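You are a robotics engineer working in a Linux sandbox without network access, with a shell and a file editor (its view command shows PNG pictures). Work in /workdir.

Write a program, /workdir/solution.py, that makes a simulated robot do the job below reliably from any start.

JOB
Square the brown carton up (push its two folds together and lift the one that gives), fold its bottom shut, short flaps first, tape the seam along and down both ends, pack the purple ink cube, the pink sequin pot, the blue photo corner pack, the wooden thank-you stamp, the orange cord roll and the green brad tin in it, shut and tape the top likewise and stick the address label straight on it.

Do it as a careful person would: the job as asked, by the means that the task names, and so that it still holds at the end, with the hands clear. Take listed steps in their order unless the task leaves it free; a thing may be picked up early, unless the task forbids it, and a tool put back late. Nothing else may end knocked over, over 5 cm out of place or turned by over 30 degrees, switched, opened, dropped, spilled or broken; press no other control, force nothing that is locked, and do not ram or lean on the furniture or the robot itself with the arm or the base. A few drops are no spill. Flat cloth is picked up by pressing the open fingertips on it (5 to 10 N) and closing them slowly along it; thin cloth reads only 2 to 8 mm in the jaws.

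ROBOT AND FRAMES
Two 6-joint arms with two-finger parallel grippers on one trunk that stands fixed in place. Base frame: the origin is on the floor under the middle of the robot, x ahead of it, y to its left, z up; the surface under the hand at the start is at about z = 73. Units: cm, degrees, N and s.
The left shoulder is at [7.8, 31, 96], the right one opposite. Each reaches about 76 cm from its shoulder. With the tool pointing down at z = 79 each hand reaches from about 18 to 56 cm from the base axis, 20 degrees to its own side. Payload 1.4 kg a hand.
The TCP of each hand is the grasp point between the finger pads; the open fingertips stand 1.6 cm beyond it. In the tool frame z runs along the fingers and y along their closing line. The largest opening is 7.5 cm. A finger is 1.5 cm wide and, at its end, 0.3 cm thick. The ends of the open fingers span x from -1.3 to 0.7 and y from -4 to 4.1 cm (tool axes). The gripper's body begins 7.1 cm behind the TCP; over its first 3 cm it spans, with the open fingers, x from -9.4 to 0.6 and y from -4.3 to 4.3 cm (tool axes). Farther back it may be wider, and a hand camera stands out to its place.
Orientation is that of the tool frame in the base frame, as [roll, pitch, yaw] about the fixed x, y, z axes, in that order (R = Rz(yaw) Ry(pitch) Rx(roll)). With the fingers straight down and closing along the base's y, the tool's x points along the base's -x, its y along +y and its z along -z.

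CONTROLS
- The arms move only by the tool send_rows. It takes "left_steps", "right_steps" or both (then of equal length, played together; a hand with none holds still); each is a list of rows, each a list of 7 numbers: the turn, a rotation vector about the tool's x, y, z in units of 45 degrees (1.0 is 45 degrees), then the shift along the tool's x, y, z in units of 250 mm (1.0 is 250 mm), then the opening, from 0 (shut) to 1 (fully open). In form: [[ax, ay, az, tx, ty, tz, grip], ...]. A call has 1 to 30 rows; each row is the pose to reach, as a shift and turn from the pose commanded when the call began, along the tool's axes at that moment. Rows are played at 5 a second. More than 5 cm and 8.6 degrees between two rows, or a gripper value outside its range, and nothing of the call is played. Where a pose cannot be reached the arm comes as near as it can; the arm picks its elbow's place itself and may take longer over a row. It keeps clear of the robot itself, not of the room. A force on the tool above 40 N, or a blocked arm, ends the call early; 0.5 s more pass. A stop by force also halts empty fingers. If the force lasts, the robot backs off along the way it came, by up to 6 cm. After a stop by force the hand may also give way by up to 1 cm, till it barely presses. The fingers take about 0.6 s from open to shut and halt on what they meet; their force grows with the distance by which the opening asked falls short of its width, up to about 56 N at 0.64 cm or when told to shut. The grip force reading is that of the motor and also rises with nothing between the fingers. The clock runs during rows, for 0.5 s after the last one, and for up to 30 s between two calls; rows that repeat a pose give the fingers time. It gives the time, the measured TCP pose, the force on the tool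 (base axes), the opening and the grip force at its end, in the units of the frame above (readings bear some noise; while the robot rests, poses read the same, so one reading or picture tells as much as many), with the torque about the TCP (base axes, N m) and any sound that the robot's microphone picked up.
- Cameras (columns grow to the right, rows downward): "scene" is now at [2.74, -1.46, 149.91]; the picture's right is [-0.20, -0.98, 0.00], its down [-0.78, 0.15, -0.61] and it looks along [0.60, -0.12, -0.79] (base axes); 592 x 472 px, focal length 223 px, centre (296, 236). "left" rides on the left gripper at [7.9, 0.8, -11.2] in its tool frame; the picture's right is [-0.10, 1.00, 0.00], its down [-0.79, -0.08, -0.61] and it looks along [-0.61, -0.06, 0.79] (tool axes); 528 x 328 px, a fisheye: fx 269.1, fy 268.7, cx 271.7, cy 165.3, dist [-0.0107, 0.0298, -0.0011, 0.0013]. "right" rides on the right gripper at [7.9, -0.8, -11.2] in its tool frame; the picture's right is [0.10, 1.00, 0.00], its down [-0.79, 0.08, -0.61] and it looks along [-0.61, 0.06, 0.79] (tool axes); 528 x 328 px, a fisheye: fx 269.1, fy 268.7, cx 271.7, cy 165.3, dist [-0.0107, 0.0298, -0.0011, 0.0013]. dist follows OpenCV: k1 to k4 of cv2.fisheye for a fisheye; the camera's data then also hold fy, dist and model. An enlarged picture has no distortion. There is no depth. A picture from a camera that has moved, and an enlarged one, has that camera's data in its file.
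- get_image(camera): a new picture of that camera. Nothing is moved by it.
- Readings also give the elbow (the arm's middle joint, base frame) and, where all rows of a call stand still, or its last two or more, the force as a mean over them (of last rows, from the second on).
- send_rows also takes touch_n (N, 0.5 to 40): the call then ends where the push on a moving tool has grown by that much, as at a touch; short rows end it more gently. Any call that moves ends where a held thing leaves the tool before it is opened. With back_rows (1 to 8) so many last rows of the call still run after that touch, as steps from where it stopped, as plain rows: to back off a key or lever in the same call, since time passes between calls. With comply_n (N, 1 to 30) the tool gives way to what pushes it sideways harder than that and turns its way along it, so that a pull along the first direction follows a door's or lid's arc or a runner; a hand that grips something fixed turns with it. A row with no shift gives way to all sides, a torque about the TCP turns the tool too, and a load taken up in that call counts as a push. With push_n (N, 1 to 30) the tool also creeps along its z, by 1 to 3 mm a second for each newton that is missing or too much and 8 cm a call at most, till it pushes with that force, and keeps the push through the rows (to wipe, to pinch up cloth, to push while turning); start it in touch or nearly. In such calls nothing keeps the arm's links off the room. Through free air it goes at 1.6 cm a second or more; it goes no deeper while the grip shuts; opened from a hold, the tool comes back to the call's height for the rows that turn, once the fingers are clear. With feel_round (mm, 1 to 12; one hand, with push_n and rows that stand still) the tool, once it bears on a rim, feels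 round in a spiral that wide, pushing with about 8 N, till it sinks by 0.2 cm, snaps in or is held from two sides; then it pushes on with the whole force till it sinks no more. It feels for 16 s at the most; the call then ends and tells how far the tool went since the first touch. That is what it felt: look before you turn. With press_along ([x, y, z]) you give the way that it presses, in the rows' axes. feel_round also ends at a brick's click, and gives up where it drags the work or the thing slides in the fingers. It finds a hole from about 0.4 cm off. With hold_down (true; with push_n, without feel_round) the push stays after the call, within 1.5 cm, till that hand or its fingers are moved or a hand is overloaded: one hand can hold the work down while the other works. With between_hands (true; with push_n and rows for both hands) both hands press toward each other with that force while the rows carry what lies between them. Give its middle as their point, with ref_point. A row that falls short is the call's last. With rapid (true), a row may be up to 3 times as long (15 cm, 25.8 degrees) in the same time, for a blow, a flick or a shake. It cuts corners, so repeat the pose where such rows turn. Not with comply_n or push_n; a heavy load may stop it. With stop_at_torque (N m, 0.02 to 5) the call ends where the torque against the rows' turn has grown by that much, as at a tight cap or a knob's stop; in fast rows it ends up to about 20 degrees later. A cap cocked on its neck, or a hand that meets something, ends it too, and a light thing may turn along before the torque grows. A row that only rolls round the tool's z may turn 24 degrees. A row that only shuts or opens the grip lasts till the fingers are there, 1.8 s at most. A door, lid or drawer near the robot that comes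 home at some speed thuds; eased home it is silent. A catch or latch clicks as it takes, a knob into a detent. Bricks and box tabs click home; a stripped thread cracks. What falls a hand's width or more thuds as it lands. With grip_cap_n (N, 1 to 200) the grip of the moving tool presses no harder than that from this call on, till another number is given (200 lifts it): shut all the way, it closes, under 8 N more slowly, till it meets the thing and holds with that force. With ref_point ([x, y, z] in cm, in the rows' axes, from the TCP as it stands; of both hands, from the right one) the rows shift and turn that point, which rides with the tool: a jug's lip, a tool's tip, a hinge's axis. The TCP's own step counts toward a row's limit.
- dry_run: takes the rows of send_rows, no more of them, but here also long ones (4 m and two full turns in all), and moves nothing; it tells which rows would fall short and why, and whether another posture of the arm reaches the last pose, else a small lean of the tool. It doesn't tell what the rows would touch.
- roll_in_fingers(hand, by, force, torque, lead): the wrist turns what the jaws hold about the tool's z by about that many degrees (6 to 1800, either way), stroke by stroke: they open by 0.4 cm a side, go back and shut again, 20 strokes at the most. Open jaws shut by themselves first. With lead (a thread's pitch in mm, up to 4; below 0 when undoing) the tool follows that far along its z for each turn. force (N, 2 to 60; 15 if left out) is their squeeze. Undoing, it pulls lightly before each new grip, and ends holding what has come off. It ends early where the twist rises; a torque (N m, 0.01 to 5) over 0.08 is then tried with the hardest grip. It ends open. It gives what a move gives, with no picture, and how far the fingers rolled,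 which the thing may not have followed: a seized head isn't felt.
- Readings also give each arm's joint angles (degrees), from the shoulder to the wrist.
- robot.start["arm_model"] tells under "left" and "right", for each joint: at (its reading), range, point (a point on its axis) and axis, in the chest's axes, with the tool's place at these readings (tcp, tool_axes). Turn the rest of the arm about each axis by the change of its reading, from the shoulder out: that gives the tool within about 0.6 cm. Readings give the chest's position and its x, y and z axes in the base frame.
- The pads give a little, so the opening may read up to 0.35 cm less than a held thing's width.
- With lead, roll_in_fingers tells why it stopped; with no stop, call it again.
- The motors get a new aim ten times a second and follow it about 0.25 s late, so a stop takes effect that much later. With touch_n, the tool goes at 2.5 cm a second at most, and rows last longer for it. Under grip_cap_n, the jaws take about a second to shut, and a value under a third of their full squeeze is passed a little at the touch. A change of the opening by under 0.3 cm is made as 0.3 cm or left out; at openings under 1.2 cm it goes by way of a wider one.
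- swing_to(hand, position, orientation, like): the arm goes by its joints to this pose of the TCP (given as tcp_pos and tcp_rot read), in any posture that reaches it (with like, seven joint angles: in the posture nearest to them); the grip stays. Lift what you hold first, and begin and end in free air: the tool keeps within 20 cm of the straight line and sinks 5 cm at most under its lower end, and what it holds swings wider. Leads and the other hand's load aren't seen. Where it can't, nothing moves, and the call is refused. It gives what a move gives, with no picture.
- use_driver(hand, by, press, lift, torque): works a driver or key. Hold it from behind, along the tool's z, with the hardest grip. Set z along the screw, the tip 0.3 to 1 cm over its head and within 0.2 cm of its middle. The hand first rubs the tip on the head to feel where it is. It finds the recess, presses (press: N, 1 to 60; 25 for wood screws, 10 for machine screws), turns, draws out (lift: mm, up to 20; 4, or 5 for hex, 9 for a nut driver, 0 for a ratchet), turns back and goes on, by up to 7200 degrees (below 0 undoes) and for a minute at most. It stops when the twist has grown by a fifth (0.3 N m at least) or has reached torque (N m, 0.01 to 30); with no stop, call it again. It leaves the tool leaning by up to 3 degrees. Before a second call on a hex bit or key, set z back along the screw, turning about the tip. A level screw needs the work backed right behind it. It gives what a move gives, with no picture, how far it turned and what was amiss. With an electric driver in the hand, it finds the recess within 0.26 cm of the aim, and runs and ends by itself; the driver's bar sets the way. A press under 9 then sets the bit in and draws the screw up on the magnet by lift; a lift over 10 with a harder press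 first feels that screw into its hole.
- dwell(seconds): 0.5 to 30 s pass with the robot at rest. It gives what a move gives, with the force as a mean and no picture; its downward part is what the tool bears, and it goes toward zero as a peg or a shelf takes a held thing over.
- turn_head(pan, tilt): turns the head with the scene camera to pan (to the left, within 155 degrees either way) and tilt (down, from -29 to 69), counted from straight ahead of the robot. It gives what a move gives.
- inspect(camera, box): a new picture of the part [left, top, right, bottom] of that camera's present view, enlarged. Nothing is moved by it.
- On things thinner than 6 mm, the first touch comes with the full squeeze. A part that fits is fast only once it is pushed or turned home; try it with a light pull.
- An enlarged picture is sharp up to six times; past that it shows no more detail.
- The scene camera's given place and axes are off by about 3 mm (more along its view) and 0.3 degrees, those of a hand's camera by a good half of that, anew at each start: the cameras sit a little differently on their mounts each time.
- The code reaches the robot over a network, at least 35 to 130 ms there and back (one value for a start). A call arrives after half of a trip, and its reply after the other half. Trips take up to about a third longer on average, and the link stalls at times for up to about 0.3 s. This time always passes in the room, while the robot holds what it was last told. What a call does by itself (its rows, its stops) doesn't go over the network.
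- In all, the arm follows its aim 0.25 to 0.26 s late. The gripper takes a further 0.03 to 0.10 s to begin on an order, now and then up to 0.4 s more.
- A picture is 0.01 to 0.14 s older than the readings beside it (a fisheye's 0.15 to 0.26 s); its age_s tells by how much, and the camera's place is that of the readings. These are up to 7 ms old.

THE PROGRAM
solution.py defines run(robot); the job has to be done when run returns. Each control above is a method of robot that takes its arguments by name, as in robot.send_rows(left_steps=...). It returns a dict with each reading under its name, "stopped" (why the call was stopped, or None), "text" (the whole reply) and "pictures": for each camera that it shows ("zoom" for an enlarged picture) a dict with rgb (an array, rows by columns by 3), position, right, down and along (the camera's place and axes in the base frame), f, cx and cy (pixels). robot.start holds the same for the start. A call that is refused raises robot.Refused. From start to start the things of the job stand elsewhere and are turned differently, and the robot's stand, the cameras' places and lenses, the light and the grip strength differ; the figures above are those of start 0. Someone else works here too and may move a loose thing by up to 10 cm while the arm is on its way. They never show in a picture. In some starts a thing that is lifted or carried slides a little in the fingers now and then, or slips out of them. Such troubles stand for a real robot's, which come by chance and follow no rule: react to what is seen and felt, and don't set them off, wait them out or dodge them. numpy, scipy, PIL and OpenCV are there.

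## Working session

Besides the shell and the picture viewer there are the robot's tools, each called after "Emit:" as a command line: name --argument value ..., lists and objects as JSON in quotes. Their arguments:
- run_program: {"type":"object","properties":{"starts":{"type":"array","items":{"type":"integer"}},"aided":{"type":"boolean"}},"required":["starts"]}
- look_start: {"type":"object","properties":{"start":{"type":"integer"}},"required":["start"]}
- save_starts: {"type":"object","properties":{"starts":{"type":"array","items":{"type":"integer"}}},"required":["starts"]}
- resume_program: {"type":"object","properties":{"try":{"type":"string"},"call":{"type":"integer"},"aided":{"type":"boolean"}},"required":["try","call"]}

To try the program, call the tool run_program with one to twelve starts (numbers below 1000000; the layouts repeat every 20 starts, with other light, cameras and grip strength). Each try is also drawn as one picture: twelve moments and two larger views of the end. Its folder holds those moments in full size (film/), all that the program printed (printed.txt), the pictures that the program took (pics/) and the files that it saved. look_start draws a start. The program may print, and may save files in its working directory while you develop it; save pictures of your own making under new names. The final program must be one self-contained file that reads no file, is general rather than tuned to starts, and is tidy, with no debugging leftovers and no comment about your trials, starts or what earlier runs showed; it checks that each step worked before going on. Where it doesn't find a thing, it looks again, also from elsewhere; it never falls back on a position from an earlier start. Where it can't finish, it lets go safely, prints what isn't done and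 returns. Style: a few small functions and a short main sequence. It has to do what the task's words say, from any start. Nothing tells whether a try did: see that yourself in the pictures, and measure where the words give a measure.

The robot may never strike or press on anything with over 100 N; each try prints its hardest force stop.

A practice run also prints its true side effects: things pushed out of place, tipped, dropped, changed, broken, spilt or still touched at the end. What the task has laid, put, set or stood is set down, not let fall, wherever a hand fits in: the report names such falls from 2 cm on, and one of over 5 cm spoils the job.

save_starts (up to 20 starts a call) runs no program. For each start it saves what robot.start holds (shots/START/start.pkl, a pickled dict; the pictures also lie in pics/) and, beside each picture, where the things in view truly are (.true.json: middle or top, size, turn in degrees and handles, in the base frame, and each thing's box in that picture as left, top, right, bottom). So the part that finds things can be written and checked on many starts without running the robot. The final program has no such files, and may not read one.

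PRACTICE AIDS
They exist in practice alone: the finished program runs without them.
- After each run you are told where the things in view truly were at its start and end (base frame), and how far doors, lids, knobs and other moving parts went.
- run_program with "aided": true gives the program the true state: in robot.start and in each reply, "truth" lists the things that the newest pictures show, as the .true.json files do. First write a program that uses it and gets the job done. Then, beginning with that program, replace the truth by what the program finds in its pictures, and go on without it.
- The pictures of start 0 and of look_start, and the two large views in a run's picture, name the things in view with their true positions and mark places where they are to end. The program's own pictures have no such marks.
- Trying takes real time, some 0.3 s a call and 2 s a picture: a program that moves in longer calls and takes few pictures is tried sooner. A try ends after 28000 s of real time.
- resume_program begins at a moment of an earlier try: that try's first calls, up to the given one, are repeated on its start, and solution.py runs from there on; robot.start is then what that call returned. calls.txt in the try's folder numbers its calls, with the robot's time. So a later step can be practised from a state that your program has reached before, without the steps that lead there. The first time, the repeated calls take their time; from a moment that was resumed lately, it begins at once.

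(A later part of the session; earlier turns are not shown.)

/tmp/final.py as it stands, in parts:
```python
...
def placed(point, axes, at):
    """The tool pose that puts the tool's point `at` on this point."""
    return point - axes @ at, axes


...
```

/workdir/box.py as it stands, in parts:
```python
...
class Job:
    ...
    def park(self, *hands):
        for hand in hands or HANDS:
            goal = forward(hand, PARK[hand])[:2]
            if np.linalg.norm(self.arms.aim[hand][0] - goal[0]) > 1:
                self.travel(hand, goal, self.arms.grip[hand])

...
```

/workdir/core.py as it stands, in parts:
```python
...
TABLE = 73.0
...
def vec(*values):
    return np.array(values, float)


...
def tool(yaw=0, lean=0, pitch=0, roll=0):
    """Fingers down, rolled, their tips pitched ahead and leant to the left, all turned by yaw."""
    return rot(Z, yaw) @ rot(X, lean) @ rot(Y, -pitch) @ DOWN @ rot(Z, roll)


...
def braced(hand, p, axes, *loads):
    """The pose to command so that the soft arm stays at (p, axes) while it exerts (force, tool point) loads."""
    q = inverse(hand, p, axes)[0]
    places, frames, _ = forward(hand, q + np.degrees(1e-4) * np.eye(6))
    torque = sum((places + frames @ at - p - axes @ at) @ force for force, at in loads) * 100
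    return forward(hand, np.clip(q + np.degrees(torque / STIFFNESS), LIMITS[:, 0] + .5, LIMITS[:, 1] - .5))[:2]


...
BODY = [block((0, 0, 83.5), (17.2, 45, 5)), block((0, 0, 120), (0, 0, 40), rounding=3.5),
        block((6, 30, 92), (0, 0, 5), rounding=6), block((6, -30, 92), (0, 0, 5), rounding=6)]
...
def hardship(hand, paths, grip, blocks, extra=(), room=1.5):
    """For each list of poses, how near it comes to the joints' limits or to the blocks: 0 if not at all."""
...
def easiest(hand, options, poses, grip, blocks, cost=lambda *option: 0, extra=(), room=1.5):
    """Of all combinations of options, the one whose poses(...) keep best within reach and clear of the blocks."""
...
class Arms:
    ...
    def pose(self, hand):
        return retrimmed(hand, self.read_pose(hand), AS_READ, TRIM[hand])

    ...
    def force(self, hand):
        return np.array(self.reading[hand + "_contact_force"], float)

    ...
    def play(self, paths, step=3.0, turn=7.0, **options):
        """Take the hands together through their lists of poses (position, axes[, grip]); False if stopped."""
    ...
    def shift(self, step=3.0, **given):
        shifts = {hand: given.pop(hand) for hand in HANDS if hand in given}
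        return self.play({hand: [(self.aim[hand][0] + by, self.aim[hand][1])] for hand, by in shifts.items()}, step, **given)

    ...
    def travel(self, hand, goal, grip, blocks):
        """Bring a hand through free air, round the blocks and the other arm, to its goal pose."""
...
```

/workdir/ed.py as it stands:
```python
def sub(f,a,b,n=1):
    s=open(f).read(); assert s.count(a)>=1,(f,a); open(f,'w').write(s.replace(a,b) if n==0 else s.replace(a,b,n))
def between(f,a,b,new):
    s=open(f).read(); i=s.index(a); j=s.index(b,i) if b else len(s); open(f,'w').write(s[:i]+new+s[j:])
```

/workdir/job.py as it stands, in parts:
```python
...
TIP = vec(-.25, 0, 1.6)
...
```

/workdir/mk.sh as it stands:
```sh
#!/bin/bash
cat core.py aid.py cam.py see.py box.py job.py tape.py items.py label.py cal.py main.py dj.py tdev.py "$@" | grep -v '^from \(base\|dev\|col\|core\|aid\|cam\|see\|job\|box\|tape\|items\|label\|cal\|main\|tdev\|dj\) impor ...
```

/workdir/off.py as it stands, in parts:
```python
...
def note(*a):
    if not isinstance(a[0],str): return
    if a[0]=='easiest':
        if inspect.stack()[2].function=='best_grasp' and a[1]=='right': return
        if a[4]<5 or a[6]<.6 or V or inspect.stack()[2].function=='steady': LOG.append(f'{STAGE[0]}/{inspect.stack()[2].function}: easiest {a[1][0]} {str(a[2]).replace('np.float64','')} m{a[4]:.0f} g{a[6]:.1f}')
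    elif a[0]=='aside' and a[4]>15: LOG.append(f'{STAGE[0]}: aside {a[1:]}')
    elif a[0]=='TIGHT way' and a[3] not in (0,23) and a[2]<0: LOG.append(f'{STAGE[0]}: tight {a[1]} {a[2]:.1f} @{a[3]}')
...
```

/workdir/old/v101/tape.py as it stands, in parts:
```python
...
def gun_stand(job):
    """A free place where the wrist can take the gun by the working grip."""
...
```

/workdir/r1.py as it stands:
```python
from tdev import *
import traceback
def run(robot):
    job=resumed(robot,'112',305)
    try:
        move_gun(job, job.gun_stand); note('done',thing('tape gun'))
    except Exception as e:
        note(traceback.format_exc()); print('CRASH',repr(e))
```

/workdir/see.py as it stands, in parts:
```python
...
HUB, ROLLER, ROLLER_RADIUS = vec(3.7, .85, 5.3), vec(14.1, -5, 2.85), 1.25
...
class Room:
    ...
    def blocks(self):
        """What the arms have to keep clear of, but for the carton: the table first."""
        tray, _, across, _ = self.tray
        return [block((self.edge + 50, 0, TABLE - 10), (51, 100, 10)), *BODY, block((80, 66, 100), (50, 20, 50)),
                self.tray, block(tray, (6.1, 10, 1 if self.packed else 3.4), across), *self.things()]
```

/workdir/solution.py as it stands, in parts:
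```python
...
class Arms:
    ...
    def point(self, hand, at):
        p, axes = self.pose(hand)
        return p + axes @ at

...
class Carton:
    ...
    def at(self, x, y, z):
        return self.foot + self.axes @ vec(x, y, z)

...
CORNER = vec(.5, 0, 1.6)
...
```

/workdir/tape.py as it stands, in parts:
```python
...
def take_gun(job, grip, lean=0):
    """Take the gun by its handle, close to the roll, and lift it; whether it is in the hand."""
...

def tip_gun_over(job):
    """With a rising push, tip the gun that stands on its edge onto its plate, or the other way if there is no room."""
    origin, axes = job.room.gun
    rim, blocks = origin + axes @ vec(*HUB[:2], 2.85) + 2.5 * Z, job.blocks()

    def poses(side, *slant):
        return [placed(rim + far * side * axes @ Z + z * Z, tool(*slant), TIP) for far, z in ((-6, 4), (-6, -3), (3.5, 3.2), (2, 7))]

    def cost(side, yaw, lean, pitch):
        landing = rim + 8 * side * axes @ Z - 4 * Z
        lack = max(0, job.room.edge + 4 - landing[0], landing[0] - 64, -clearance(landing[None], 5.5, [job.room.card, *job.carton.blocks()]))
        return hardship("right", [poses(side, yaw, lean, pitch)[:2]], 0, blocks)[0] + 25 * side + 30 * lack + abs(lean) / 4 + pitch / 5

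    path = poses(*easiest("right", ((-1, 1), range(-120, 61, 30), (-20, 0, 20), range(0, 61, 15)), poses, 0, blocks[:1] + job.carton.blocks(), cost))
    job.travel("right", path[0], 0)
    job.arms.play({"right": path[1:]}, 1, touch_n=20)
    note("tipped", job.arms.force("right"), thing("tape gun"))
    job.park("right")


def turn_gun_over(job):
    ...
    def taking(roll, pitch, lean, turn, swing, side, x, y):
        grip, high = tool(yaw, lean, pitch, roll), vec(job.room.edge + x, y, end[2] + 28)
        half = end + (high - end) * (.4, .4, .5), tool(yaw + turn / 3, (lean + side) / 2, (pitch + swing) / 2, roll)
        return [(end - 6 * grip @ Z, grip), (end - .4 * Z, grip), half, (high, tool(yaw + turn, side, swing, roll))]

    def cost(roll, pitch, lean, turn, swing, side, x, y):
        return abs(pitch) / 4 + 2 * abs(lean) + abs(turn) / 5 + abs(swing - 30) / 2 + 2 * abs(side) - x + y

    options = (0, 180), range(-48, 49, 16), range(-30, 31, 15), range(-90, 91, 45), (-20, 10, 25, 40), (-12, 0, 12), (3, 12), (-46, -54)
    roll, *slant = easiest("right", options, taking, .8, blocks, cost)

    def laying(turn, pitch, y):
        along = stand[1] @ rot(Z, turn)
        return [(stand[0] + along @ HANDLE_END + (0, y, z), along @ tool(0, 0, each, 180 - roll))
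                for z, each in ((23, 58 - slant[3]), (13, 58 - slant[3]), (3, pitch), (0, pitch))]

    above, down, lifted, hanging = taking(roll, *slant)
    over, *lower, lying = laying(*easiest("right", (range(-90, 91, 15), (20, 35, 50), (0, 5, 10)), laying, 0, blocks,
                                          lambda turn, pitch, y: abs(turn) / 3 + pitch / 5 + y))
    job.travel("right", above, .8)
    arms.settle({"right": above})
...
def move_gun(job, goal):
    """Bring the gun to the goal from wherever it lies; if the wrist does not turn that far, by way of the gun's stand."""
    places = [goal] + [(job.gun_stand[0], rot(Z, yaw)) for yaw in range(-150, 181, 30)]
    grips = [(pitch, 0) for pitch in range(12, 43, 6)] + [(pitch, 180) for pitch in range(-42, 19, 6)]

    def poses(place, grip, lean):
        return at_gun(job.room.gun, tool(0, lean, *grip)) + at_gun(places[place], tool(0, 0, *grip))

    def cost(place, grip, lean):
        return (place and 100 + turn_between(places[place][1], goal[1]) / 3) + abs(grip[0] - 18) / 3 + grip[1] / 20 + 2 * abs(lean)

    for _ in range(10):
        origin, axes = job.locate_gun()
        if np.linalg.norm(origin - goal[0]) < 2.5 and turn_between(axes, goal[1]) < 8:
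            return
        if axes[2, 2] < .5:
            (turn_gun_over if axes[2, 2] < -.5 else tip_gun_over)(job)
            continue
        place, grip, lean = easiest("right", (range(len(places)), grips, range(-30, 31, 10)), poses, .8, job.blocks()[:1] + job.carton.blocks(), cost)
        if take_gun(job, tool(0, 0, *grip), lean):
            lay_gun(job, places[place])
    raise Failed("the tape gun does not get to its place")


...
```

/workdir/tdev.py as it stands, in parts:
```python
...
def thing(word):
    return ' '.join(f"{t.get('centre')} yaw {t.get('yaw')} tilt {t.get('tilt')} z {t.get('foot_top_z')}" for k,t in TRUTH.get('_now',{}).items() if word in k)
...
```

```bash
cd /workdir; grep -v "fallen" runs/114_start99/log.txt | cut -c1-200 | head -60; ls runs/114_start99/pics | grep png | tr '\n' ' '
```

```text
[308] easiest right (-1, -120, 20, 0) margin -107.0 gap -4.5 score 0.0 -18.2
[310] tipped [-0.1  0.1 -0.4] [62.6, -49.8, 75.9] yaw 131.0 tilt 0 z [73.0, 78.8]
[312] easiest right (8, (-42, 180), -10) margin 16.0 gap 3.8 score 0.0 160.7
[312] TIGHT way right -0.2 23
[317] STOPPED stopped in row 3 (right hand): the force on the tool changed by as much as was asked; the commanded pose now lies on the row's line, as far along as the tool got
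[317] gun 6.0 [ 2.8 -1.5 -0.7] [62.5, -49.8, 75.9] yaw 131.0 tilt 0 z [73.0, 78.8] [ 62.4 -50.2  73. ] 133.0
[321] easiest right (8, (-42, 180), -10) margin 16.0 gap 3.8 score 0.0 160.7
[321] TIGHT way right -0.2 23
[326] STOPPED stopped in row 2 (right hand): the force on the tool changed by as much as was asked; the commanded pose now lies on the row's line, as far along as the tool got
[326] gun 6.0 [ 3.5 -1.4 -1.2] [63.6, -49.9, 75.9] yaw 135.0 tilt 0 z [73.0, 78.8] [ 62.4 -50.2  73. ] 132.5
[330] easiest right (8, (-42, 180), -10) margin 7.0 gap 3.8 score 15.6 160.7
[330] TIGHT way right -0.2 23
[335] STOPPED stopped in row 2 (right hand): the force on the tool changed by as much as was asked; the commanded pose now lies on the row's line, as far along as the tool got
[335] gun 6.0 [ 1.9 -0.2 -0.7] [64.8, -49.8, 75.9] yaw 138.0 tilt 0 z [73.0, 78.8] [ 63.5 -50.3  73. ] 136.0
[339] easiest right (8, (-42, 180), -20) margin 9.0 gap 3.0 score 11.3 180.7
[339] TIGHT way right -0.7 23
[344] STOPPED stopped in row 2 (right hand): the force on the tool changed by as much as was asked; the commanded pose now lies on the row's line, as far along as the tool got
[344] gun 6.0 [2.3 0.2 0.1] [65.2, -49.3, 75.9] yaw 141.0 tilt 0 z [73.0, 78.8] [ 64.6 -50.3  73. ] 139.0
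[348] easiest right (8, (-42, 180), -20) margin 6.0 gap 3.0 score 18.7 180.7
[348] TIGHT way right -0.7 23
[353] STOPPED stopped in row 2 (right hand): the force on the tool changed by as much as was asked; the commanded pose now lies on the row's line, as far along as the tool got
[353] gun 6.0 [ 2.8 -2.1 -1.2] [65.5, -48.5, 75.9] yaw 144.0 tilt 0 z [73.0, 78.8] [ 65.1 -49.7  73. ] 141.5
[357] easiest right (8, (-42, 180), -30) margin 12.0 gap 2.2 score 5.2 200.7
[357] TIGHT way right -0.7 23
[362] STOPPED stopped in row 2 (right hand): the force on the tool changed by as much as was asked; the commanded pose now lies on the row's line, as far along as the tool got
[362] gun 6.0 [ 2.7 -2.   0.5] [65.7, -47.3, 75.9] yaw 139.0 tilt 0 z [73.0, 78.8] [ 65.5 -48.9  73. ] 144.5
[366] easiest right (8, (-42, 180), -20) margin 8.0 gap 3.0 score 13.5 180.7
[366] TIGHT way right -0.7 23
[371] STOPPED stopped in row 4 (right hand): the force on the tool changed by as much as was asked; the commanded pose now lies on the row's line, as far along as the tool got
[371] gun 6.0 [ 3.7 -1.8  3.9] [65.9, -47.3, 75.9] yaw 139.0 tilt 0 z [73.0, 78.8] [ 65.6 -47.8  73. ] 140.5
[375] easiest right (8, (-42, 180), -20) margin 6.0 gap 3.0 score 17.8 180.7
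[375] TIGHT way right -0.7 23
[380] STOPPED stopped in row 4 (right hand): the force on the tool changed by as much as was asked; the commanded pose now lies on the row's line, as far along as the tool got
[380] gun 6.0 [ 3.4 -0.7  4.5] [66.3, -47.2, 75.9] yaw 138.0 tilt 0 z [73.0, 78.8] [ 65.8 -47.7  73. ] 140.5
[384] easiest right (8, (-42, 180), -30) margin 15.0 gap 2.2 score 0.0 200.7
[384] TIGHT way right -0.7 23
[389] gun 4.0 [-2.3 -0.6  4.1] [68.1, -46.3, 75.9] yaw 125.0 tilt 1 z [73.0, 78.9] [ 66.2 -47.6  73. ] 139.5
[392] Traceback (most recent call last):
  File "solution.py", line 2136, in run
    move_gun(job, job.gun_stand); note('done',thing('tape gun'))
    ~~~~~~~~^^^^^^^^^^^^^^^^^^^^
  File "solution.py", line 1342, in move_gun
    raise Failed("the tape gun does not get to its place")
<run_path>.Failed: the tape gun does not get to its place

351_zoom.png 352_zoom.png 353_zoom.png 357_zoom.png 367_zoom.png 376_zoom.png 386_zoom.png 395_zoom.png 405_zoom.png 414_zoom.png 423_zoom.png 433_zoom.png 
```

```bash
cd /workdir; grep -h "easiest right ([0-9]*, (" runs/109*/log.txt runs/11[012]*/log.txt | sed 's/^\[[0-9]*\] //' | awk '{print $4,$5,$6,$8}' | sort | uniq -c | sort -k5 -n | head -14; grep -h "easiest right ([0-9]*, (-[34]" runs/109*/log.txt runs/11[012]*/log.txt | head
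python3 - <<'E'
from ed import *
sub('tape.py','range(-42, 19, 6)]','range(-30, 19, 6)]')
sub('tape.py','def tip_gun_over','''def draw_gun_nearer(job):
    """Press a fingertip on the lying gun's hub and draw it toward its stand."""
    arms, (origin, axes) = job.arms, job.room.gun
    hub = vec(*(origin + axes @ HUB)[:2], TABLE + 5.6)
    way = (job.gun_stand[0] - hub) * (1, 1, 0)
    way *= 14 / max(14, np.linalg.norm(way))

    def poses(yaw, pitch):
        return [placed(hub + by, tool(yaw, 0, pitch), TIP) for by in (3 * Z, -Z, way)]

    above, *_ = poses(*easiest("right", (range(-60, 1, 15), range(10, 71, 10)), poses, 0, job.blocks()[:1] + job.carton.blocks(), lambda yaw, pitch: pitch / 3))
    job.travel("right", above, 0)
    arms.shift(.7, right=-4.5 * Z, touch_n=6)
    p, axes = arms.pose("right")
    arms.play({"right": [braced("right", p + by, axes, (-9 * Z, TIP)) for by in (0, way)]}, 1)
    note("drawn", arms.force("right"), thing("tape gun"))
    arms.shift(right=6 * Z)
    job.park("right")


def tip_gun_over''')
sub('tape.py','''    roll, *slant = easiest("right", options, taking, .8, blocks, cost)
''','''    roll, *slant = easiest("right", options, taking, .8, blocks, cost)
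    if hardship("right", [taking(roll, *slant)[:2]], .8, BODY)[0] > 150:
        return draw_gun_nearer(job)
''')
sub('tape.py','''        if take_gun(job, tool(0, 0, *grip), lean):
''','''        if hardship("right", [poses(place, grip, lean)[:2]], .8, BODY)[0] > 150:
            draw_gun_nearer(job)
        elif take_gun(job, tool(0, 0, *grip), lean):
''')
E
./mk.sh r1.py
```

```text
      1 (-30, 180), -10) 5.0
      1 (0, 180), 0) 11.0
      1 (24, 0), 0) 11.0
      1 (18, 0), 0) 15.0
      1 (18, 0), 0) 16.0
      1 (0, 180), 0) 17.0
      1 (18, 0), 0) 18.0
      1 (18, 0), 0) 19.0
      1 (30, 0), 0) 19.0
      1 (30, 0), 0) 20.0
      2 (18, 0), 0) 20.0
      1 (36, 0), 0) 21.0
      3 (18, 0), 0) 22.0
      5 (18, 0), 0) 23.0
[704] easiest right (0, (-30, 180), -10) margin 5.0 gap 4.1
```

Emit:
resume_program --try "112_start99" --call 305 --aided true

```text
start 99: the program ran to its end; ended at 862 s after 78 calls; force stops 0; side effects: none; picture: runs/115_start99/film.png
truly, at the start (base frame, cm): brown carton middle [53.8, -13.7, 73.2], turned -104.0 degrees; purple ink cube middle [46.7, 20.4, 74.6], turned -82.0 degrees; brown carton inside top [49.5, -12.6, 80.8], turned -104.0 degrees; pink sequin pot middle [48.2, 12.9, 74.8], turned -77.0 degrees; blue photo corner pack middle [49.8, 5.5, 74.7], turned -81.0 degrees; wooden thank-you stamp middle [54.1, 21.9, 74.7], turned -76.0 degrees; orange cord roll middle [55.7, 14.5, 74.9], turned -80.0 degrees; green brad tin middle [57.2, 7.0, 74.5], turned -75.0 degrees; address label middle [69.3, 8.6, 80.5], turned -103.0 degrees; brown carton back bottom flap middle [41.4, -26.0, 74.1], turned to 0.0 degrees (shut 90.0, open 0.0); brown carton front bottom flap middle [45.2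, -11.5, 73.2], turned to 0.0 degrees (shut 90.0, open 0.0); brown carton left bottom flap middle [46.4, -8.2, 73.8], turned to 0.0 degrees (shut 90.0, open 0.0); window handle middle [49.4, 47.9, 110.7], turned to 0.0 degrees (shut 0.0, open 90.0); brown carton right bottom flap middle [40.9, -29.5, 73.4], turned to -0.0 degrees (shut 90.0, open 0.0); brown carton back wall middle [50.0, -28.3, 74.1], turned to 178.0 degrees (shut 90.0, open 0.0); brown carton left wall middle [54.7, -10.3, 73.8], turned to 2.0 degrees (shut 90.0, open 0.0)
truly, at the end (base frame, cm): brown carton middle [40.5, -21.9, 85.6], turned -54.0 degrees; purple ink cube middle [46.7, 20.4, 74.6], turned -82.0 degrees; brown carton inside top [46.7, -17.4, 90.1], turned -54.0 degrees; pink sequin pot middle [48.2, 12.9, 74.8], turned -77.0 degrees; blue photo corner pack middle [49.8, 5.5, 74.7], turned -81.0 degrees; wooden thank-you stamp middle [54.1, 21.9, 74.7], turned -76.0 degrees; orange cord roll middle [55.7, 14.5, 74.9], turned -80.0 degrees; green brad tin middle [57.2, 7.0, 74.5], turned -75.0 degrees; address label middle [69.3, 8.6, 80.5], turned -103.0 degrees; window handle middle [49.4, 47.9, 110.7], turned to 0.0 degrees (shut 0.0, open 90.0); brown carton front bottom flap middle [43.0, -20.1, 93.0], turned to 53.3 degrees (shut 90.0, open 0.0); teal tape gun middle [45.2, -63.4, 75.9], turned 25.0 degrees; brown carton front top flap middle [40.5, -21.9, 76.8], turned to 0.4 degrees (shut 90.0, open 0.0)
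truly, parts that move: brown carton back bottom flap turns from 90 (shut) to 0 (open) degrees: 0 at the start, 0 to 0 on the way, 0 at the end; brown carton front bottom flap turns from 90 (shut) to 0 (open) degrees: 0 at the start, 0 to 53.3 on the way, 53.3 at the end; brown carton left bottom flap turns from 90 (shut) to 0 (open) degrees: 0 at the start, 0 to 0 on the way, 0 at the end; window handle turns from 0 (shut) to 90 (open) degrees: 0 at the start, 0 to 0 on the way, 0 at the end; brown carton right bottom flap turns from 90 (shut) to 0 (open) degrees: -0 at the start, -0 to 89 on the way, 89 at the end; brown carton back wall turns from 90 (shut) to 0 (open) degrees: 178 at the start, 178 to 178 on the way, 178 at the end; brown carton left wall turns from 90 (shut) to 0 (open) degrees: 2 at the start, 2 to 2 on the way, 2 at the end; brown carton front top flap turns from 90 (shut) to 0 (open) degrees: 0.4 at the start, 0.4 to 0.4 on the way, 0.4 at the end
```

```bash
cd /workdir; grep -v "fallen" runs/115_start99/log.txt | cut -c1-200 | head -50
```

```text
[308] easiest right (-1, -120, 20, 0) margin -107.0 gap -4.5 score 0.0 -18.0
[310] tipped [-0.2  0.1 -0.4] [62.4, -50.6, 75.9] yaw 132.0 tilt 0 z [73.0, 78.8]
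[312] easiest right (8, (-30, 180), -30) margin 6.0 gap 2.5 score 18.7 196.7
[312] TIGHT way right 0.3 23
[316] gun 3.5 [-4.   2.   2.3] [62.5, -50.6, 75.9] yaw 132.0 tilt 0 z [73.0, 78.9] [ 62.4 -51.   73. ] 133.5
[321] easiest right (8, (-30, 180), -30) margin 5.0 gap 2.5 score 19.3 196.7
[321] TIGHT way right 0.3 23
[327] gun 3.5 [ 1.  -0.3  5.2] [62.4, -50.6, 75.9] yaw 132.0 tilt 1 z [73.0, 78.9] [ 62.4 -51.   73. ] 133.5
[332] easiest right (8, (-30, 180), -30) margin 5.0 gap 2.5 score 19.3 196.7
[332] TIGHT way right 0.3 23
[336] gun 3.5 [-5.1  2.9  2.1] [62.5, -50.6, 75.9] yaw 132.0 tilt 0 z [73.0, 78.9] [ 62.4 -51.   73. ] 133.5
[341] easiest right (8, (-30, 180), -30) margin 4.0 gap 2.5 score 21.9 196.7
[341] TIGHT way right 0.3 23
[347] gun 3.4 [-0.1 -0.3  6.7] [62.7, -50.8, 76.0] yaw 132.0 tilt 3 z [72.8, 79.3] [ 62.5 -51.   73. ] 133.5
[352] easiest right (8, (-30, 180), -30) margin 1.0 gap 2.5 score 180.2 196.7
[352] easiest right (-60, 30) margin 28.0 gap 3.7 score 0.0 10.0
[354] STOPPED stopped in row 6 (right hand): the force on the tool changed by as much as was asked; the commanded pose now lies on the row's line, as far along as the tool got
[355] drawn [ 4.   1.6 13.1] [56.4, -56.8, 76.2] yaw 161.0 tilt 9 z [72.4, 80.0]
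[358] easiest right (8, (-30, 180), 0) margin 5.0 gap 4.9 score 20.4 136.7
[362] gun 2.2 [-2.5  0.2  0.8] [55.9, -56.8, 75.9] yaw 163.0 tilt 0 z [73.0, 78.8] [ 55.8 -57.3  73. ] 162.5
[363] REACH right 3 4 [ 61.2 -57.3  83.8] [-26.  78.  14.  57.  87. -10.]
[364] REACH right 0 29 [ 61.2 -57.3  83.8] [-26.  78.  14.  57.  87. -10.]
[371] easiest right (0, (0, 180), -10) margin 17.0 gap 4.4 score 0.0 35.0
[374] gun 2.2 [-2.6  2.   5.8] [44.9, -62.6, 76.1] yaw 61.0 tilt 6 z [72.6, 79.7] [ 45.1 -63.2  73. ] 61.5
[383] done [45.2, -63.4, 75.9] yaw 25.0 tilt 0 z [73.0, 78.8]
```

```bash
cd /workdir; python3 - <<'E'
from ed import *
sub('tape.py','''        if hardship("right", [poses(place, grip, lean)[:2]], .8, BODY)[0] > 150:
''','''        awkward = hardship("right", [poses(place, grip, lean)[:2]], .8, BODY)[0] + 5 * abs(lean) > 90
        if awkward and np.linalg.norm(origin - job.gun_stand[0]) > 12:
''')
E
python3 build.py; python3 - <<'E'
import ast,builtins,symtable
src=open('/workdir/solution.py').read(); tree=ast.parse(src)
import importlib; s=importlib.import_module('solution')
# undefined globals, unused locals, unused top-level names
def walk(t):
    for x in t.get_symbols():
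        if x.is_global() and x.is_referenced() and not hasattr(s,x.get_name()) and not hasattr(builtins,x.get_name()): print('UNDEFINED',x.get_name(),t.get_name())
    for c in t.get_children(): walk(c)
walk(symtable.symtable(src,'s','exec'))
loads=[n.id for n in ast.walk(tree) if isinstance(n,ast.Name) and isinstance(n.ctx,ast.Load)]+[n.attr for n in ast.walk(tree) if isinstance(n,ast.Attribute) and isinstance(n.ctx,ast.Load)]
for f in ast.walk(tree):
    if isinstance(f,ast.FunctionDef):
        if f.name not in loads and not f.name.startswith('__') and f.name!='run': print('unused def',f.name)
        L={n.id for n in ast.walk(f) if isinstance(n,ast.Name) and isinstance(n.ctx,ast.Load)}
        U={n.id for n in ast.walk(f) if isinstance(n,ast.Name) and isinstance(n.ctx,ast.Store)}-L-{'_'}
        if U: print('unused in',f.name,U)
print('unused top',[k for k in vars(s) if not k.startswith('_') and k not in loads and k!='run'])
E
head -22 solution.py; grep -n "#" solution.py | grep -v -- "----" | cut -c1-200
```

```text
2003 lines; suspicious: []
UNDEFINED hand top
unused in blobs {'count'}
unused in press_top {'carton'}
unused top []
"""Square a flat carton up, shut and tape its bottom, pack six items, shut and tape its top and stick a label on it.

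Units are cm, degrees and N, in the robot's base frame. A pose is (position, axes), a block is a box to keep clear of.
"""
import collections
import contextlib
import itertools

import cv2
import numpy as np
from scipy import ndimage, optimize
from scipy.spatial.transform import Rotation

X, Y, Z = np.eye(3)
TABLE = 73.0
HANDS = ("left", "right")
SIDE = {"left": 1, "right": -1}


class Failed(Exception):
    """A step of the job did not work."""

71:TRIM = {hand: np.zeros(9) for hand in HANDS}  # what each arm's readings lack: six joint angles and a shift
389:GUN_RESTS = (np.eye(3), 0), (rot(X, 180), 5.6), (rot(Y, -19) @ rot(X, -90), 4.8), (rot(Y, -6.5) @ rot(X, 90), 4.6)  # axes and height
1464:Item = collections.namedtuple("Item", "name size round colours")  # colours: (hue, chroma) of its faces in various light
1472:# The items, then the bare floor and white labels, in the dim carton: light against all the floor and against the surroundings, warmth, greenness
```

```bash
cd /workdir && grep -n "labels, count" see.py; grep -n "def press_top" -A14 tape.py; wc -l solution.py; cat build.py | head -80
```

```text
59:    labels, count = ndimage.label(ndimage.binary_opening(mask))
202:def press_top(job, p, axes, force, push=0):
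203-    """Press the left fingertips on the carton's top in this pose, with a push that grows until the force is felt."""
204-    arms, carton = job.arms, job.carton
205-    for _ in range(8):
206-        arms.play({"left": [braced("left", p, axes, (-push * Z, CORNER))]}, 1)
207-        note("press", push, (arms.point("left", CORNER) - carton.at(0, 0, carton.top)) @ carton.axes, arms.force("left"), brief())
208-        if abs(arms.force("left")[2] - force) < 2:
209-            break
210-        push += np.clip(.7 * (force - arms.force("left")[2]), -5, 7)
211-
212-
213-def release(job, by):
214-    arms = job.arms
215-    p, axes = arms.pose("left")
216-    arms.play({"left": [(p + Z, axes), (p + by, axes)]}, 1.5)
2002 solution.py
"""Make the tidy final program from the parts."""
import ast, re, sys
PARTS='core cam see box job tape items label cal main'.split()
DEV={'note','stage','state','show','check_rows','seen','seen_gun','keep','watch'}
def is_dev(n):
    if isinstance(n,ast.Expr) and isinstance(n.value,ast.Call) and isinstance(n.value.func,ast.Name) and n.value.func.id in DEV: return True
    if isinstance(n,ast.If) and not n.orelse and all(is_dev(b) for b in n.body): return True
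    if isinstance(n,ast.Assign) and 'LAST[' in ast.unparse(n.targets[0]): return True
    if isinstance(n,ast.ImportFrom) and n.module in PARTS: return True
    return False
out=[]
for p in PARTS:
    src=open(p+'.py').read(); lines=src.split('\n'); tree=ast.parse(src); drop=set(); kept=set()
    for n in ast.walk(tree):
        if isinstance(n,ast.stmt) and is_dev(n): drop|=set(range(n.lineno,n.end_lineno+1))
    out.append('\n'.join(l for i,l in enumerate(lines,1) if i not in drop).strip('\n'))
text=open('head.txt').read()+'\n\n\n'.join(out)+'\n'
ast.parse(text)
open(sys.argv[1] if len(sys.argv)>1 else 'solution.py','w').write(text)
bad=[l for l in text.split('\n') if re.search(r'\b(note|stage|state|show|brief|flaps_now|thing|extra|check_rows|seen|seen_gun|keep|watch|true_roller|wall_angle|open)\(|LAST|\bre\.|truth|;',re.sub(r'""".*"""|#.*|"[^"]*"','',l))]
print(len(text.split('\n')),'lines; suspicious:',bad)
```

```bash
cd /workdir && sed -n 55,70p see.py && python3 - <<'E'
from ed import *
sub('tape.py','''    arms, carton = job.arms, job.carton
    for _ in range(8):
        arms.play({"left": [braced("left", p, axes, (-push * Z, CORNER))]}, 1)
        note("press", push, (arms.point("left", CORNER) - carton.at(0, 0, carton.top)) @ carton.axes,''','''    arms = job.arms
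    for _ in range(8):
        arms.play({"left": [braced("left", p, axes, (-push * Z, CORNER))]}, 1)
        note("press", push, (arms.point("left", CORNER) - job.carton.at(0, 0, job.carton.top)) @ job.carton.axes,''')
E
python3 build.py; python3 -c "import solution; print('ok')"; python3 -m pyflakes solution.py 2>&1 | head
```

```text
def blobs(mask, least):
    """The pixels (column, row) of each connected part of the mask, the largest first."""
    labels, count = ndimage.label(ndimage.binary_opening(mask))
    sizes = np.bincount(labels.ravel(), minlength=2)[1:]
    return [np.argwhere(labels == i + 1)[:, ::-1].astype(float) for i in np.argsort(-sizes) if sizes[i] >= least]


def gun_colours(picture):
    """Where the picture is teal, like the gun's hub and handle, and where orange, like its tape; strong light pales both."""
    light, warmth, greenness = shades(picture)
    vivid = np.interp(light, (5.1, 5.5), (1, .45))
    return (warmth < -.55 * vivid) & (greenness > .12 * vivid) & (greenness < .55), (warmth > .5 * vivid) & (greenness > -.02)


2003 lines; suspicious: []
ok
python3.13: No module named pyflakes
```

```bash
cd /workdir && sed -i 's/    labels, count = ndimage.label(ndimage.binary_opening(mask))/    labels, _ = ndimage.label(ndimage.binary_opening(mask))/' see.py && python3 build.py && python3 -c "import solution; print('ok')" && cp solution.py final_v1.py
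```

```text
2003 lines; suspicious: []
ok
```

Emit:
run_program --starts '[117,119,100,102,103,104,107,109,111,113,114,116]' --aided false

```text
start 117: the program ran to its end; ended at 1522 s after 720 calls; force stops 0; side effects: none; picture: runs/116_start117/film.png
truly, at the start (base frame, cm): brown carton middle [35.0, -24.9, 73.2], turned -107.0 degrees; purple ink cube middle [29.6, 1.9, 74.6], turned 64.0 degrees; brown carton inside top [30.8, -23.6, 80.8], turned -107.0 degrees; pink sequin pot middle [32.4, 8.9, 74.8], turned 69.0 degrees; blue photo corner pack middle [35.3, 16.0, 74.7], turned 65.0 degrees; wooden thank-you stamp middle [22.5, 4.8, 74.7], turned 70.0 degrees; orange cord roll middle [25.4, 11.8, 74.9], turned 66.0 degrees; green brad tin middle [28.3, 18.9, 74.5], turned 71.0 degrees; address label middle [46.5, 9.2, 80.5], turned -98.0 degrees; brown carton left wall middle [36.1, -21.6, 73.8], turned to 2.0 degrees (shut 90.0, open 0.0); brown carton left bottom flap middle [27.9, -19.1, 73.8], turned to 0.0 degrees (shut 90.0, open 0.0); supplies tray middle [28.9, 10.4, 73.5], turned 68.0 degrees; brown carton front bottom flap middle [26.5, -22.3, 73.2], turned to 0.0 degrees (shut 90.0, open 0.0); brown carton left top flap middle [44.2, -24.1, 73.8], turned to 0.0 degrees (shut 90.0, open 0.0); label feeder middle [49.1, 8.9, 76.7], turned -98.0 degrees; brown carton front top flap middle [43.5, -27.5, 73.2], turned to 0.0 degrees (shut 90.0, open 0.0)
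truly, at the end (base frame, cm): brown carton middle [47.9, -14.5, 78.2], turned -54.0 degrees; purple ink cube middle [41.6, -10.5, 74.9], turned 39.0 degrees; brown carton inside top [41.7, -19.0, 73.8], turned -54.0 degrees; pink sequin pot middle [44.7, -25.6, 75.1], turned 119.0 degrees; wooden thank-you stamp middle [47.6, -19.6, 75.0], turned 127.0 degrees; orange cord roll middle [44.3, -15.3, 75.1], turned -40.0 degrees; green brad tin middle [41.9, -21.5, 74.6], turned 133.0 degrees; address label middle [39.0, -21.3, 83.5], turned -144.0 degrees; supplies tray middle [29.3, 10.1, 73.5], turned 67.0 degrees; teal tape gun middle [37.8, -59.9, 75.9], turned -4.0 degrees; brown carton back wall middle [35.9, -24.1, 78.2], turned to 92.5 degrees (shut 90.0, open 0.0); brown carton back top flap middle [39.0, -21.8, 83.3], turned to 90.2 degrees (shut 90.0, open 0.0); brown carton right top flap middle [46.1, -25.3, 82.9], turned to 89.9 degrees (shut 90.0, open 0.0); label feeder middle [49.1, 8.9, 76.7], turned -98.0 degrees; brown carton right wall middle [48.5, -28.3, 78.2], turned to 87.5 degrees (shut 90.0, open 0.0); brown carton left top flap middle [37.7, -13.3, 82.9], turned to 89.9 degrees (shut 90.0, open 0.0)
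truly, parts that move: brown carton left wall turns from 90 (shut) to 0 (open) degrees: 2 at the start, 2 to 135 on the way, 87.5 at the end; brown carton left bottom flap turns from 90 (shut) to 0 (open) degrees: 0 at the start, 0 to 145.5 on the way, 89.7 at the end; brown carton front bottom flap turns from 90 (shut) to 0 (open) degrees: 0 at the start, 0 to 90.4 on the way, 90 at the end; brown carton left top flap turns from 90 (shut) to 0 (open) degrees: 0 at the start, -0.4 to 145.7 on the way, 89.9 at the end; brown carton front top flap turns from 90 (shut) to 0 (open) degrees: 0 at the start, -1.5 to 90.3 on the way, 90.2 at the end; window handle turns from 0 (shut) to 90 (open) degrees: 0 at the start, 0 to 0 on the way, 0 at the end; brown carton back wall turns from 90 (shut) to 0 (open) degrees: 178 at the start, 45 to 178 on the way, 92.5 at the end; brown carton back bottom flap turns from 90 (shut) to 0 (open) degrees: 0 at the start, -23.5 to 90.3 on the way, 90 at the end
The carton is packed, taped and labelled.

start 119: the program ran to its end; ended at 1767 s after 808 calls; force stops 0; side effects: none; picture: runs/116_start119/film.png
truly, at the start (base frame, cm): brown carton middle [53.8, -13.7, 73.2], turned -104.0 degrees; purple ink cube middle [46.7, 20.4, 74.6], turned -82.0 degrees; brown carton inside top [49.5, -12.6, 80.8], turned -104.0 degrees; pink sequin pot middle [48.2, 12.9, 74.8], turned -77.0 degrees; blue photo corner pack middle [49.8, 5.5, 74.7], turned -81.0 degrees; wooden thank-you stamp middle [54.1, 21.9, 74.7], turned -76.0 degrees; orange cord roll middle [55.7, 14.5, 74.9], turned -80.0 degrees; green brad tin middle [57.2, 7.1, 74.5], turned -75.0 degrees; address label middle [69.3, 8.6, 80.5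], turned -103.0 degrees; window handle middle [49.3, 47.9, 110.7], turned to 0.0 degrees (shut 0.0, open 90.0); brown carton back bottom flap middle [41.5, -26.0, 74.1], turned to 0.0 degrees (shut 90.0, open 0.0); brown carton front bottom flap middle [45.2, -11.5, 73.2], turned to 0.0 degrees (shut 90.0, open 0.0); brown carton left bottom flap middle [46.4, -8.2, 73.8], turned to 0.0 degrees (shut 90.0, open 0.0); brown carton right bottom flap middle [41.0, -29.5, 73.4], turned to -0.0 degrees (shut 90.0, open 0.0); brown carton back wall middle [50.1, -28.2, 74.1], turned to 178.0 degrees (shut 90.0, open 0.0); brown carton left wall middle [54.7, -10.3, 73.8], turned to 2.0 degrees (shut 90.0, open 0.0)
truly, at the end (base frame, cm): brown carton middle [51.1, -14.7, 78.2], turned -53.0 degrees; purple ink cube middle [45.2, -10.6, 74.9], turned 42.0 degrees; brown carton inside top [45.0, -19.3, 73.8], turned -53.0 degrees; pink sequin pot middle [48.1, -25.5, 75.1], turned -81.0 degrees; blue photo corner pack middle [41.2, -16.5, 75.0], turned 128.0 degrees; wooden thank-you stamp middle [50.9, -20.4, 75.0], turned -49.0 degrees; orange cord roll middle [47.3, -15.9, 74.9], turned -116.0 degrees; green brad tin middle [44.3, -21.1, 74.4], turned 167.0 degrees; address label middle [42.6, -21.7, 83.5], turned -142.0 degrees; brown carton back wall middle [39.0, -24.1, 78.2], turned to 90.8 degrees (shut 90.0, open 0.0); brown carton back top flap middle [42.0, -21.8, 83.3], turned to 90.2 degrees (shut 90.0, open 0.0)
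truly, parts that move: window handle turns from 0 (shut) to 90 (open) degrees: 0 at the start, 0 to 0 on the way, 0 at the end; brown carton back bottom flap turns from 90 (shut) to 0 (open) degrees: 0 at the start, -11.7 to 90.4 on the way, 90 at the end; brown carton front bottom flap turns from 90 (shut) to 0 (open) degrees: 0 at the start, 0 to 90.4 on the way, 90 at the end; brown carton left bottom flap turns from 90 (shut) to 0 (open) degrees: 0 at the start, 0 to 145.7 on the way, 89.7 at the end; brown carton right bottom flap turns from 90 (shut) to 0 (open) degrees: -0 at the start, -0 to 145.4 on the way, 89.7 at the end; brown carton back wall turns from 90 (shut) to 0 (open) degrees: 178 at the start, 45 to 178 on the way, 90.8 at the end; brown carton left wall turns from 90 (shut) to 0 (open) degrees: 2 at the start, 2 to 135 on the way, 89.2 at the end; brown carton left top flap turns from 90 (shut) to 0 (open) degrees: 0 at the start, -0.6 to 148.3 on the way, 89.9 at the end
The carton is packed, taped and labelled.

start 100: the program ran to its end; ended at 1086 s after 429 calls; force stops 0; side effects: none; picture: runs/116_start100/film.png
truly, at the start (base frame, cm): brown carton middle [55.8, -20.5, 73.2], turned -85.0 degrees; purple ink cube middle [56.6, 5.8, 74.6], turned 105.0 degrees; brown carton inside top [51.3, -20.8, 80.8], turned -85.0 degrees; pink sequin pot middle [54.1, 13.0, 74.8], turned 110.0 degrees; blue photo corner pack middle [51.7, 20.2, 74.7], turned 106.0 degrees; wooden thank-you stamp middle [49.4, 3.4, 74.7], turned 111.0 degrees; orange cord roll middle [46.9, 10.5, 74.9], turned 107.0 degrees; green brad tin middle [44.5, 17.7, 74.5], turned 112.0 degrees; address label middle [68.8, 4.6, 80.5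], turned -105.0 degrees; window handle middle [49.4, 47.9, 110.7], turned to 0.0 degrees (shut 0.0, open 90.0); brown carton left bottom flap middle [47.0, -17.7, 73.8], turned to 0.0 degrees (shut 90.0, open 0.0); brown carton front bottom flap middle [46.9, -21.2, 73.2], turned to 0.0 degrees (shut 90.0, open 0.0); brown carton left wall middle [55.5, -17.0, 73.8], turned to 2.0 degrees (shut 90.0, open 0.0); brown carton back bottom flap middle [48.2, -36.1, 74.1], turned to 0.0 degrees (shut 90.0, open 0.0); supplies tray middle [50.5, 11.8, 73.5], turned 109.0 degrees; brown carton back wall middle [57.1, -35.4, 74.1], turned to 178.0 degrees (shut 90.0, open 0.0)
truly, at the end (base frame, cm): brown carton middle [41.9, -24.1, 85.6], turned -54.0 degrees; purple ink cube middle [56.6, 5.8, 74.6], turned 105.0 degrees; brown carton inside top [48.1, -19.6, 90.1], turned -54.0 degrees; pink sequin pot middle [54.1, 13.0, 74.8], turned 110.0 degrees; blue photo corner pack middle [51.7, 20.2, 74.7], turned 106.0 degrees; wooden thank-you stamp middle [49.4, 3.4, 74.7], turned 111.0 degrees; orange cord roll middle [46.9, 10.5, 74.9], turned 107.0 degrees; green brad tin middle [44.5, 17.7, 74.5], turned 112.0 degrees; address label middle [68.8, 4.6, 80.5], turned -105.0 degrees; brown carton front bottom flap middle [44.3, -22.3, 93.0], turned to 53.3 degrees (shut 90.0, open 0.0)
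truly, parts that move: window handle turns from 0 (shut) to 90 (open) degrees: 0 at the start, 0 to 0 on the way, 0 at the end; brown carton left bottom flap turns from 90 (shut) to 0 (open) degrees: 0 at the start, 0 to 144.4 on the way, 88.8 at the end; brown carton front bottom flap turns from 90 (shut) to 0 (open) degrees: 0 at the start, 0 to 90.3 on the way, 53.3 at the end; brown carton left wall turns from 90 (shut) to 0 (open) degrees: 2 at the start, 2 to 135 on the way, 87.4 at the end; brown carton back bottom flap turns from 90 (shut) to 0 (open) degrees: 0 at the start, -9.7 to 90.3 on the way, 53.3 at the end; brown carton back wall turns from 90 (shut) to 0 (open) degrees: 178 at the start, 45 to 178 on the way, 92.6 at the end; brown carton left top flap turns from 90 (shut) to 0 (open) degrees: 0 at the start, 0 to 0 on the way, -0 at the end; brown carton front top flap turns from 90 (shut) to 0 (open) degrees: 0 at the start, -2.6 to 1.3 on the way, 0.3 at the end
A setback in hold_and_tape: the tape gun was stopped or lost
Stopped, because the tape gun does not get to its place. Not done: shut and tape the bottom; turn the carton over; pack the items; shut and tape the top; stick the label on; put the tape gun back

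start 102: the program ran to its end; ended at 1729 s after 809 calls; force stops 0; side effects: none; picture: runs/116_start102/film.png
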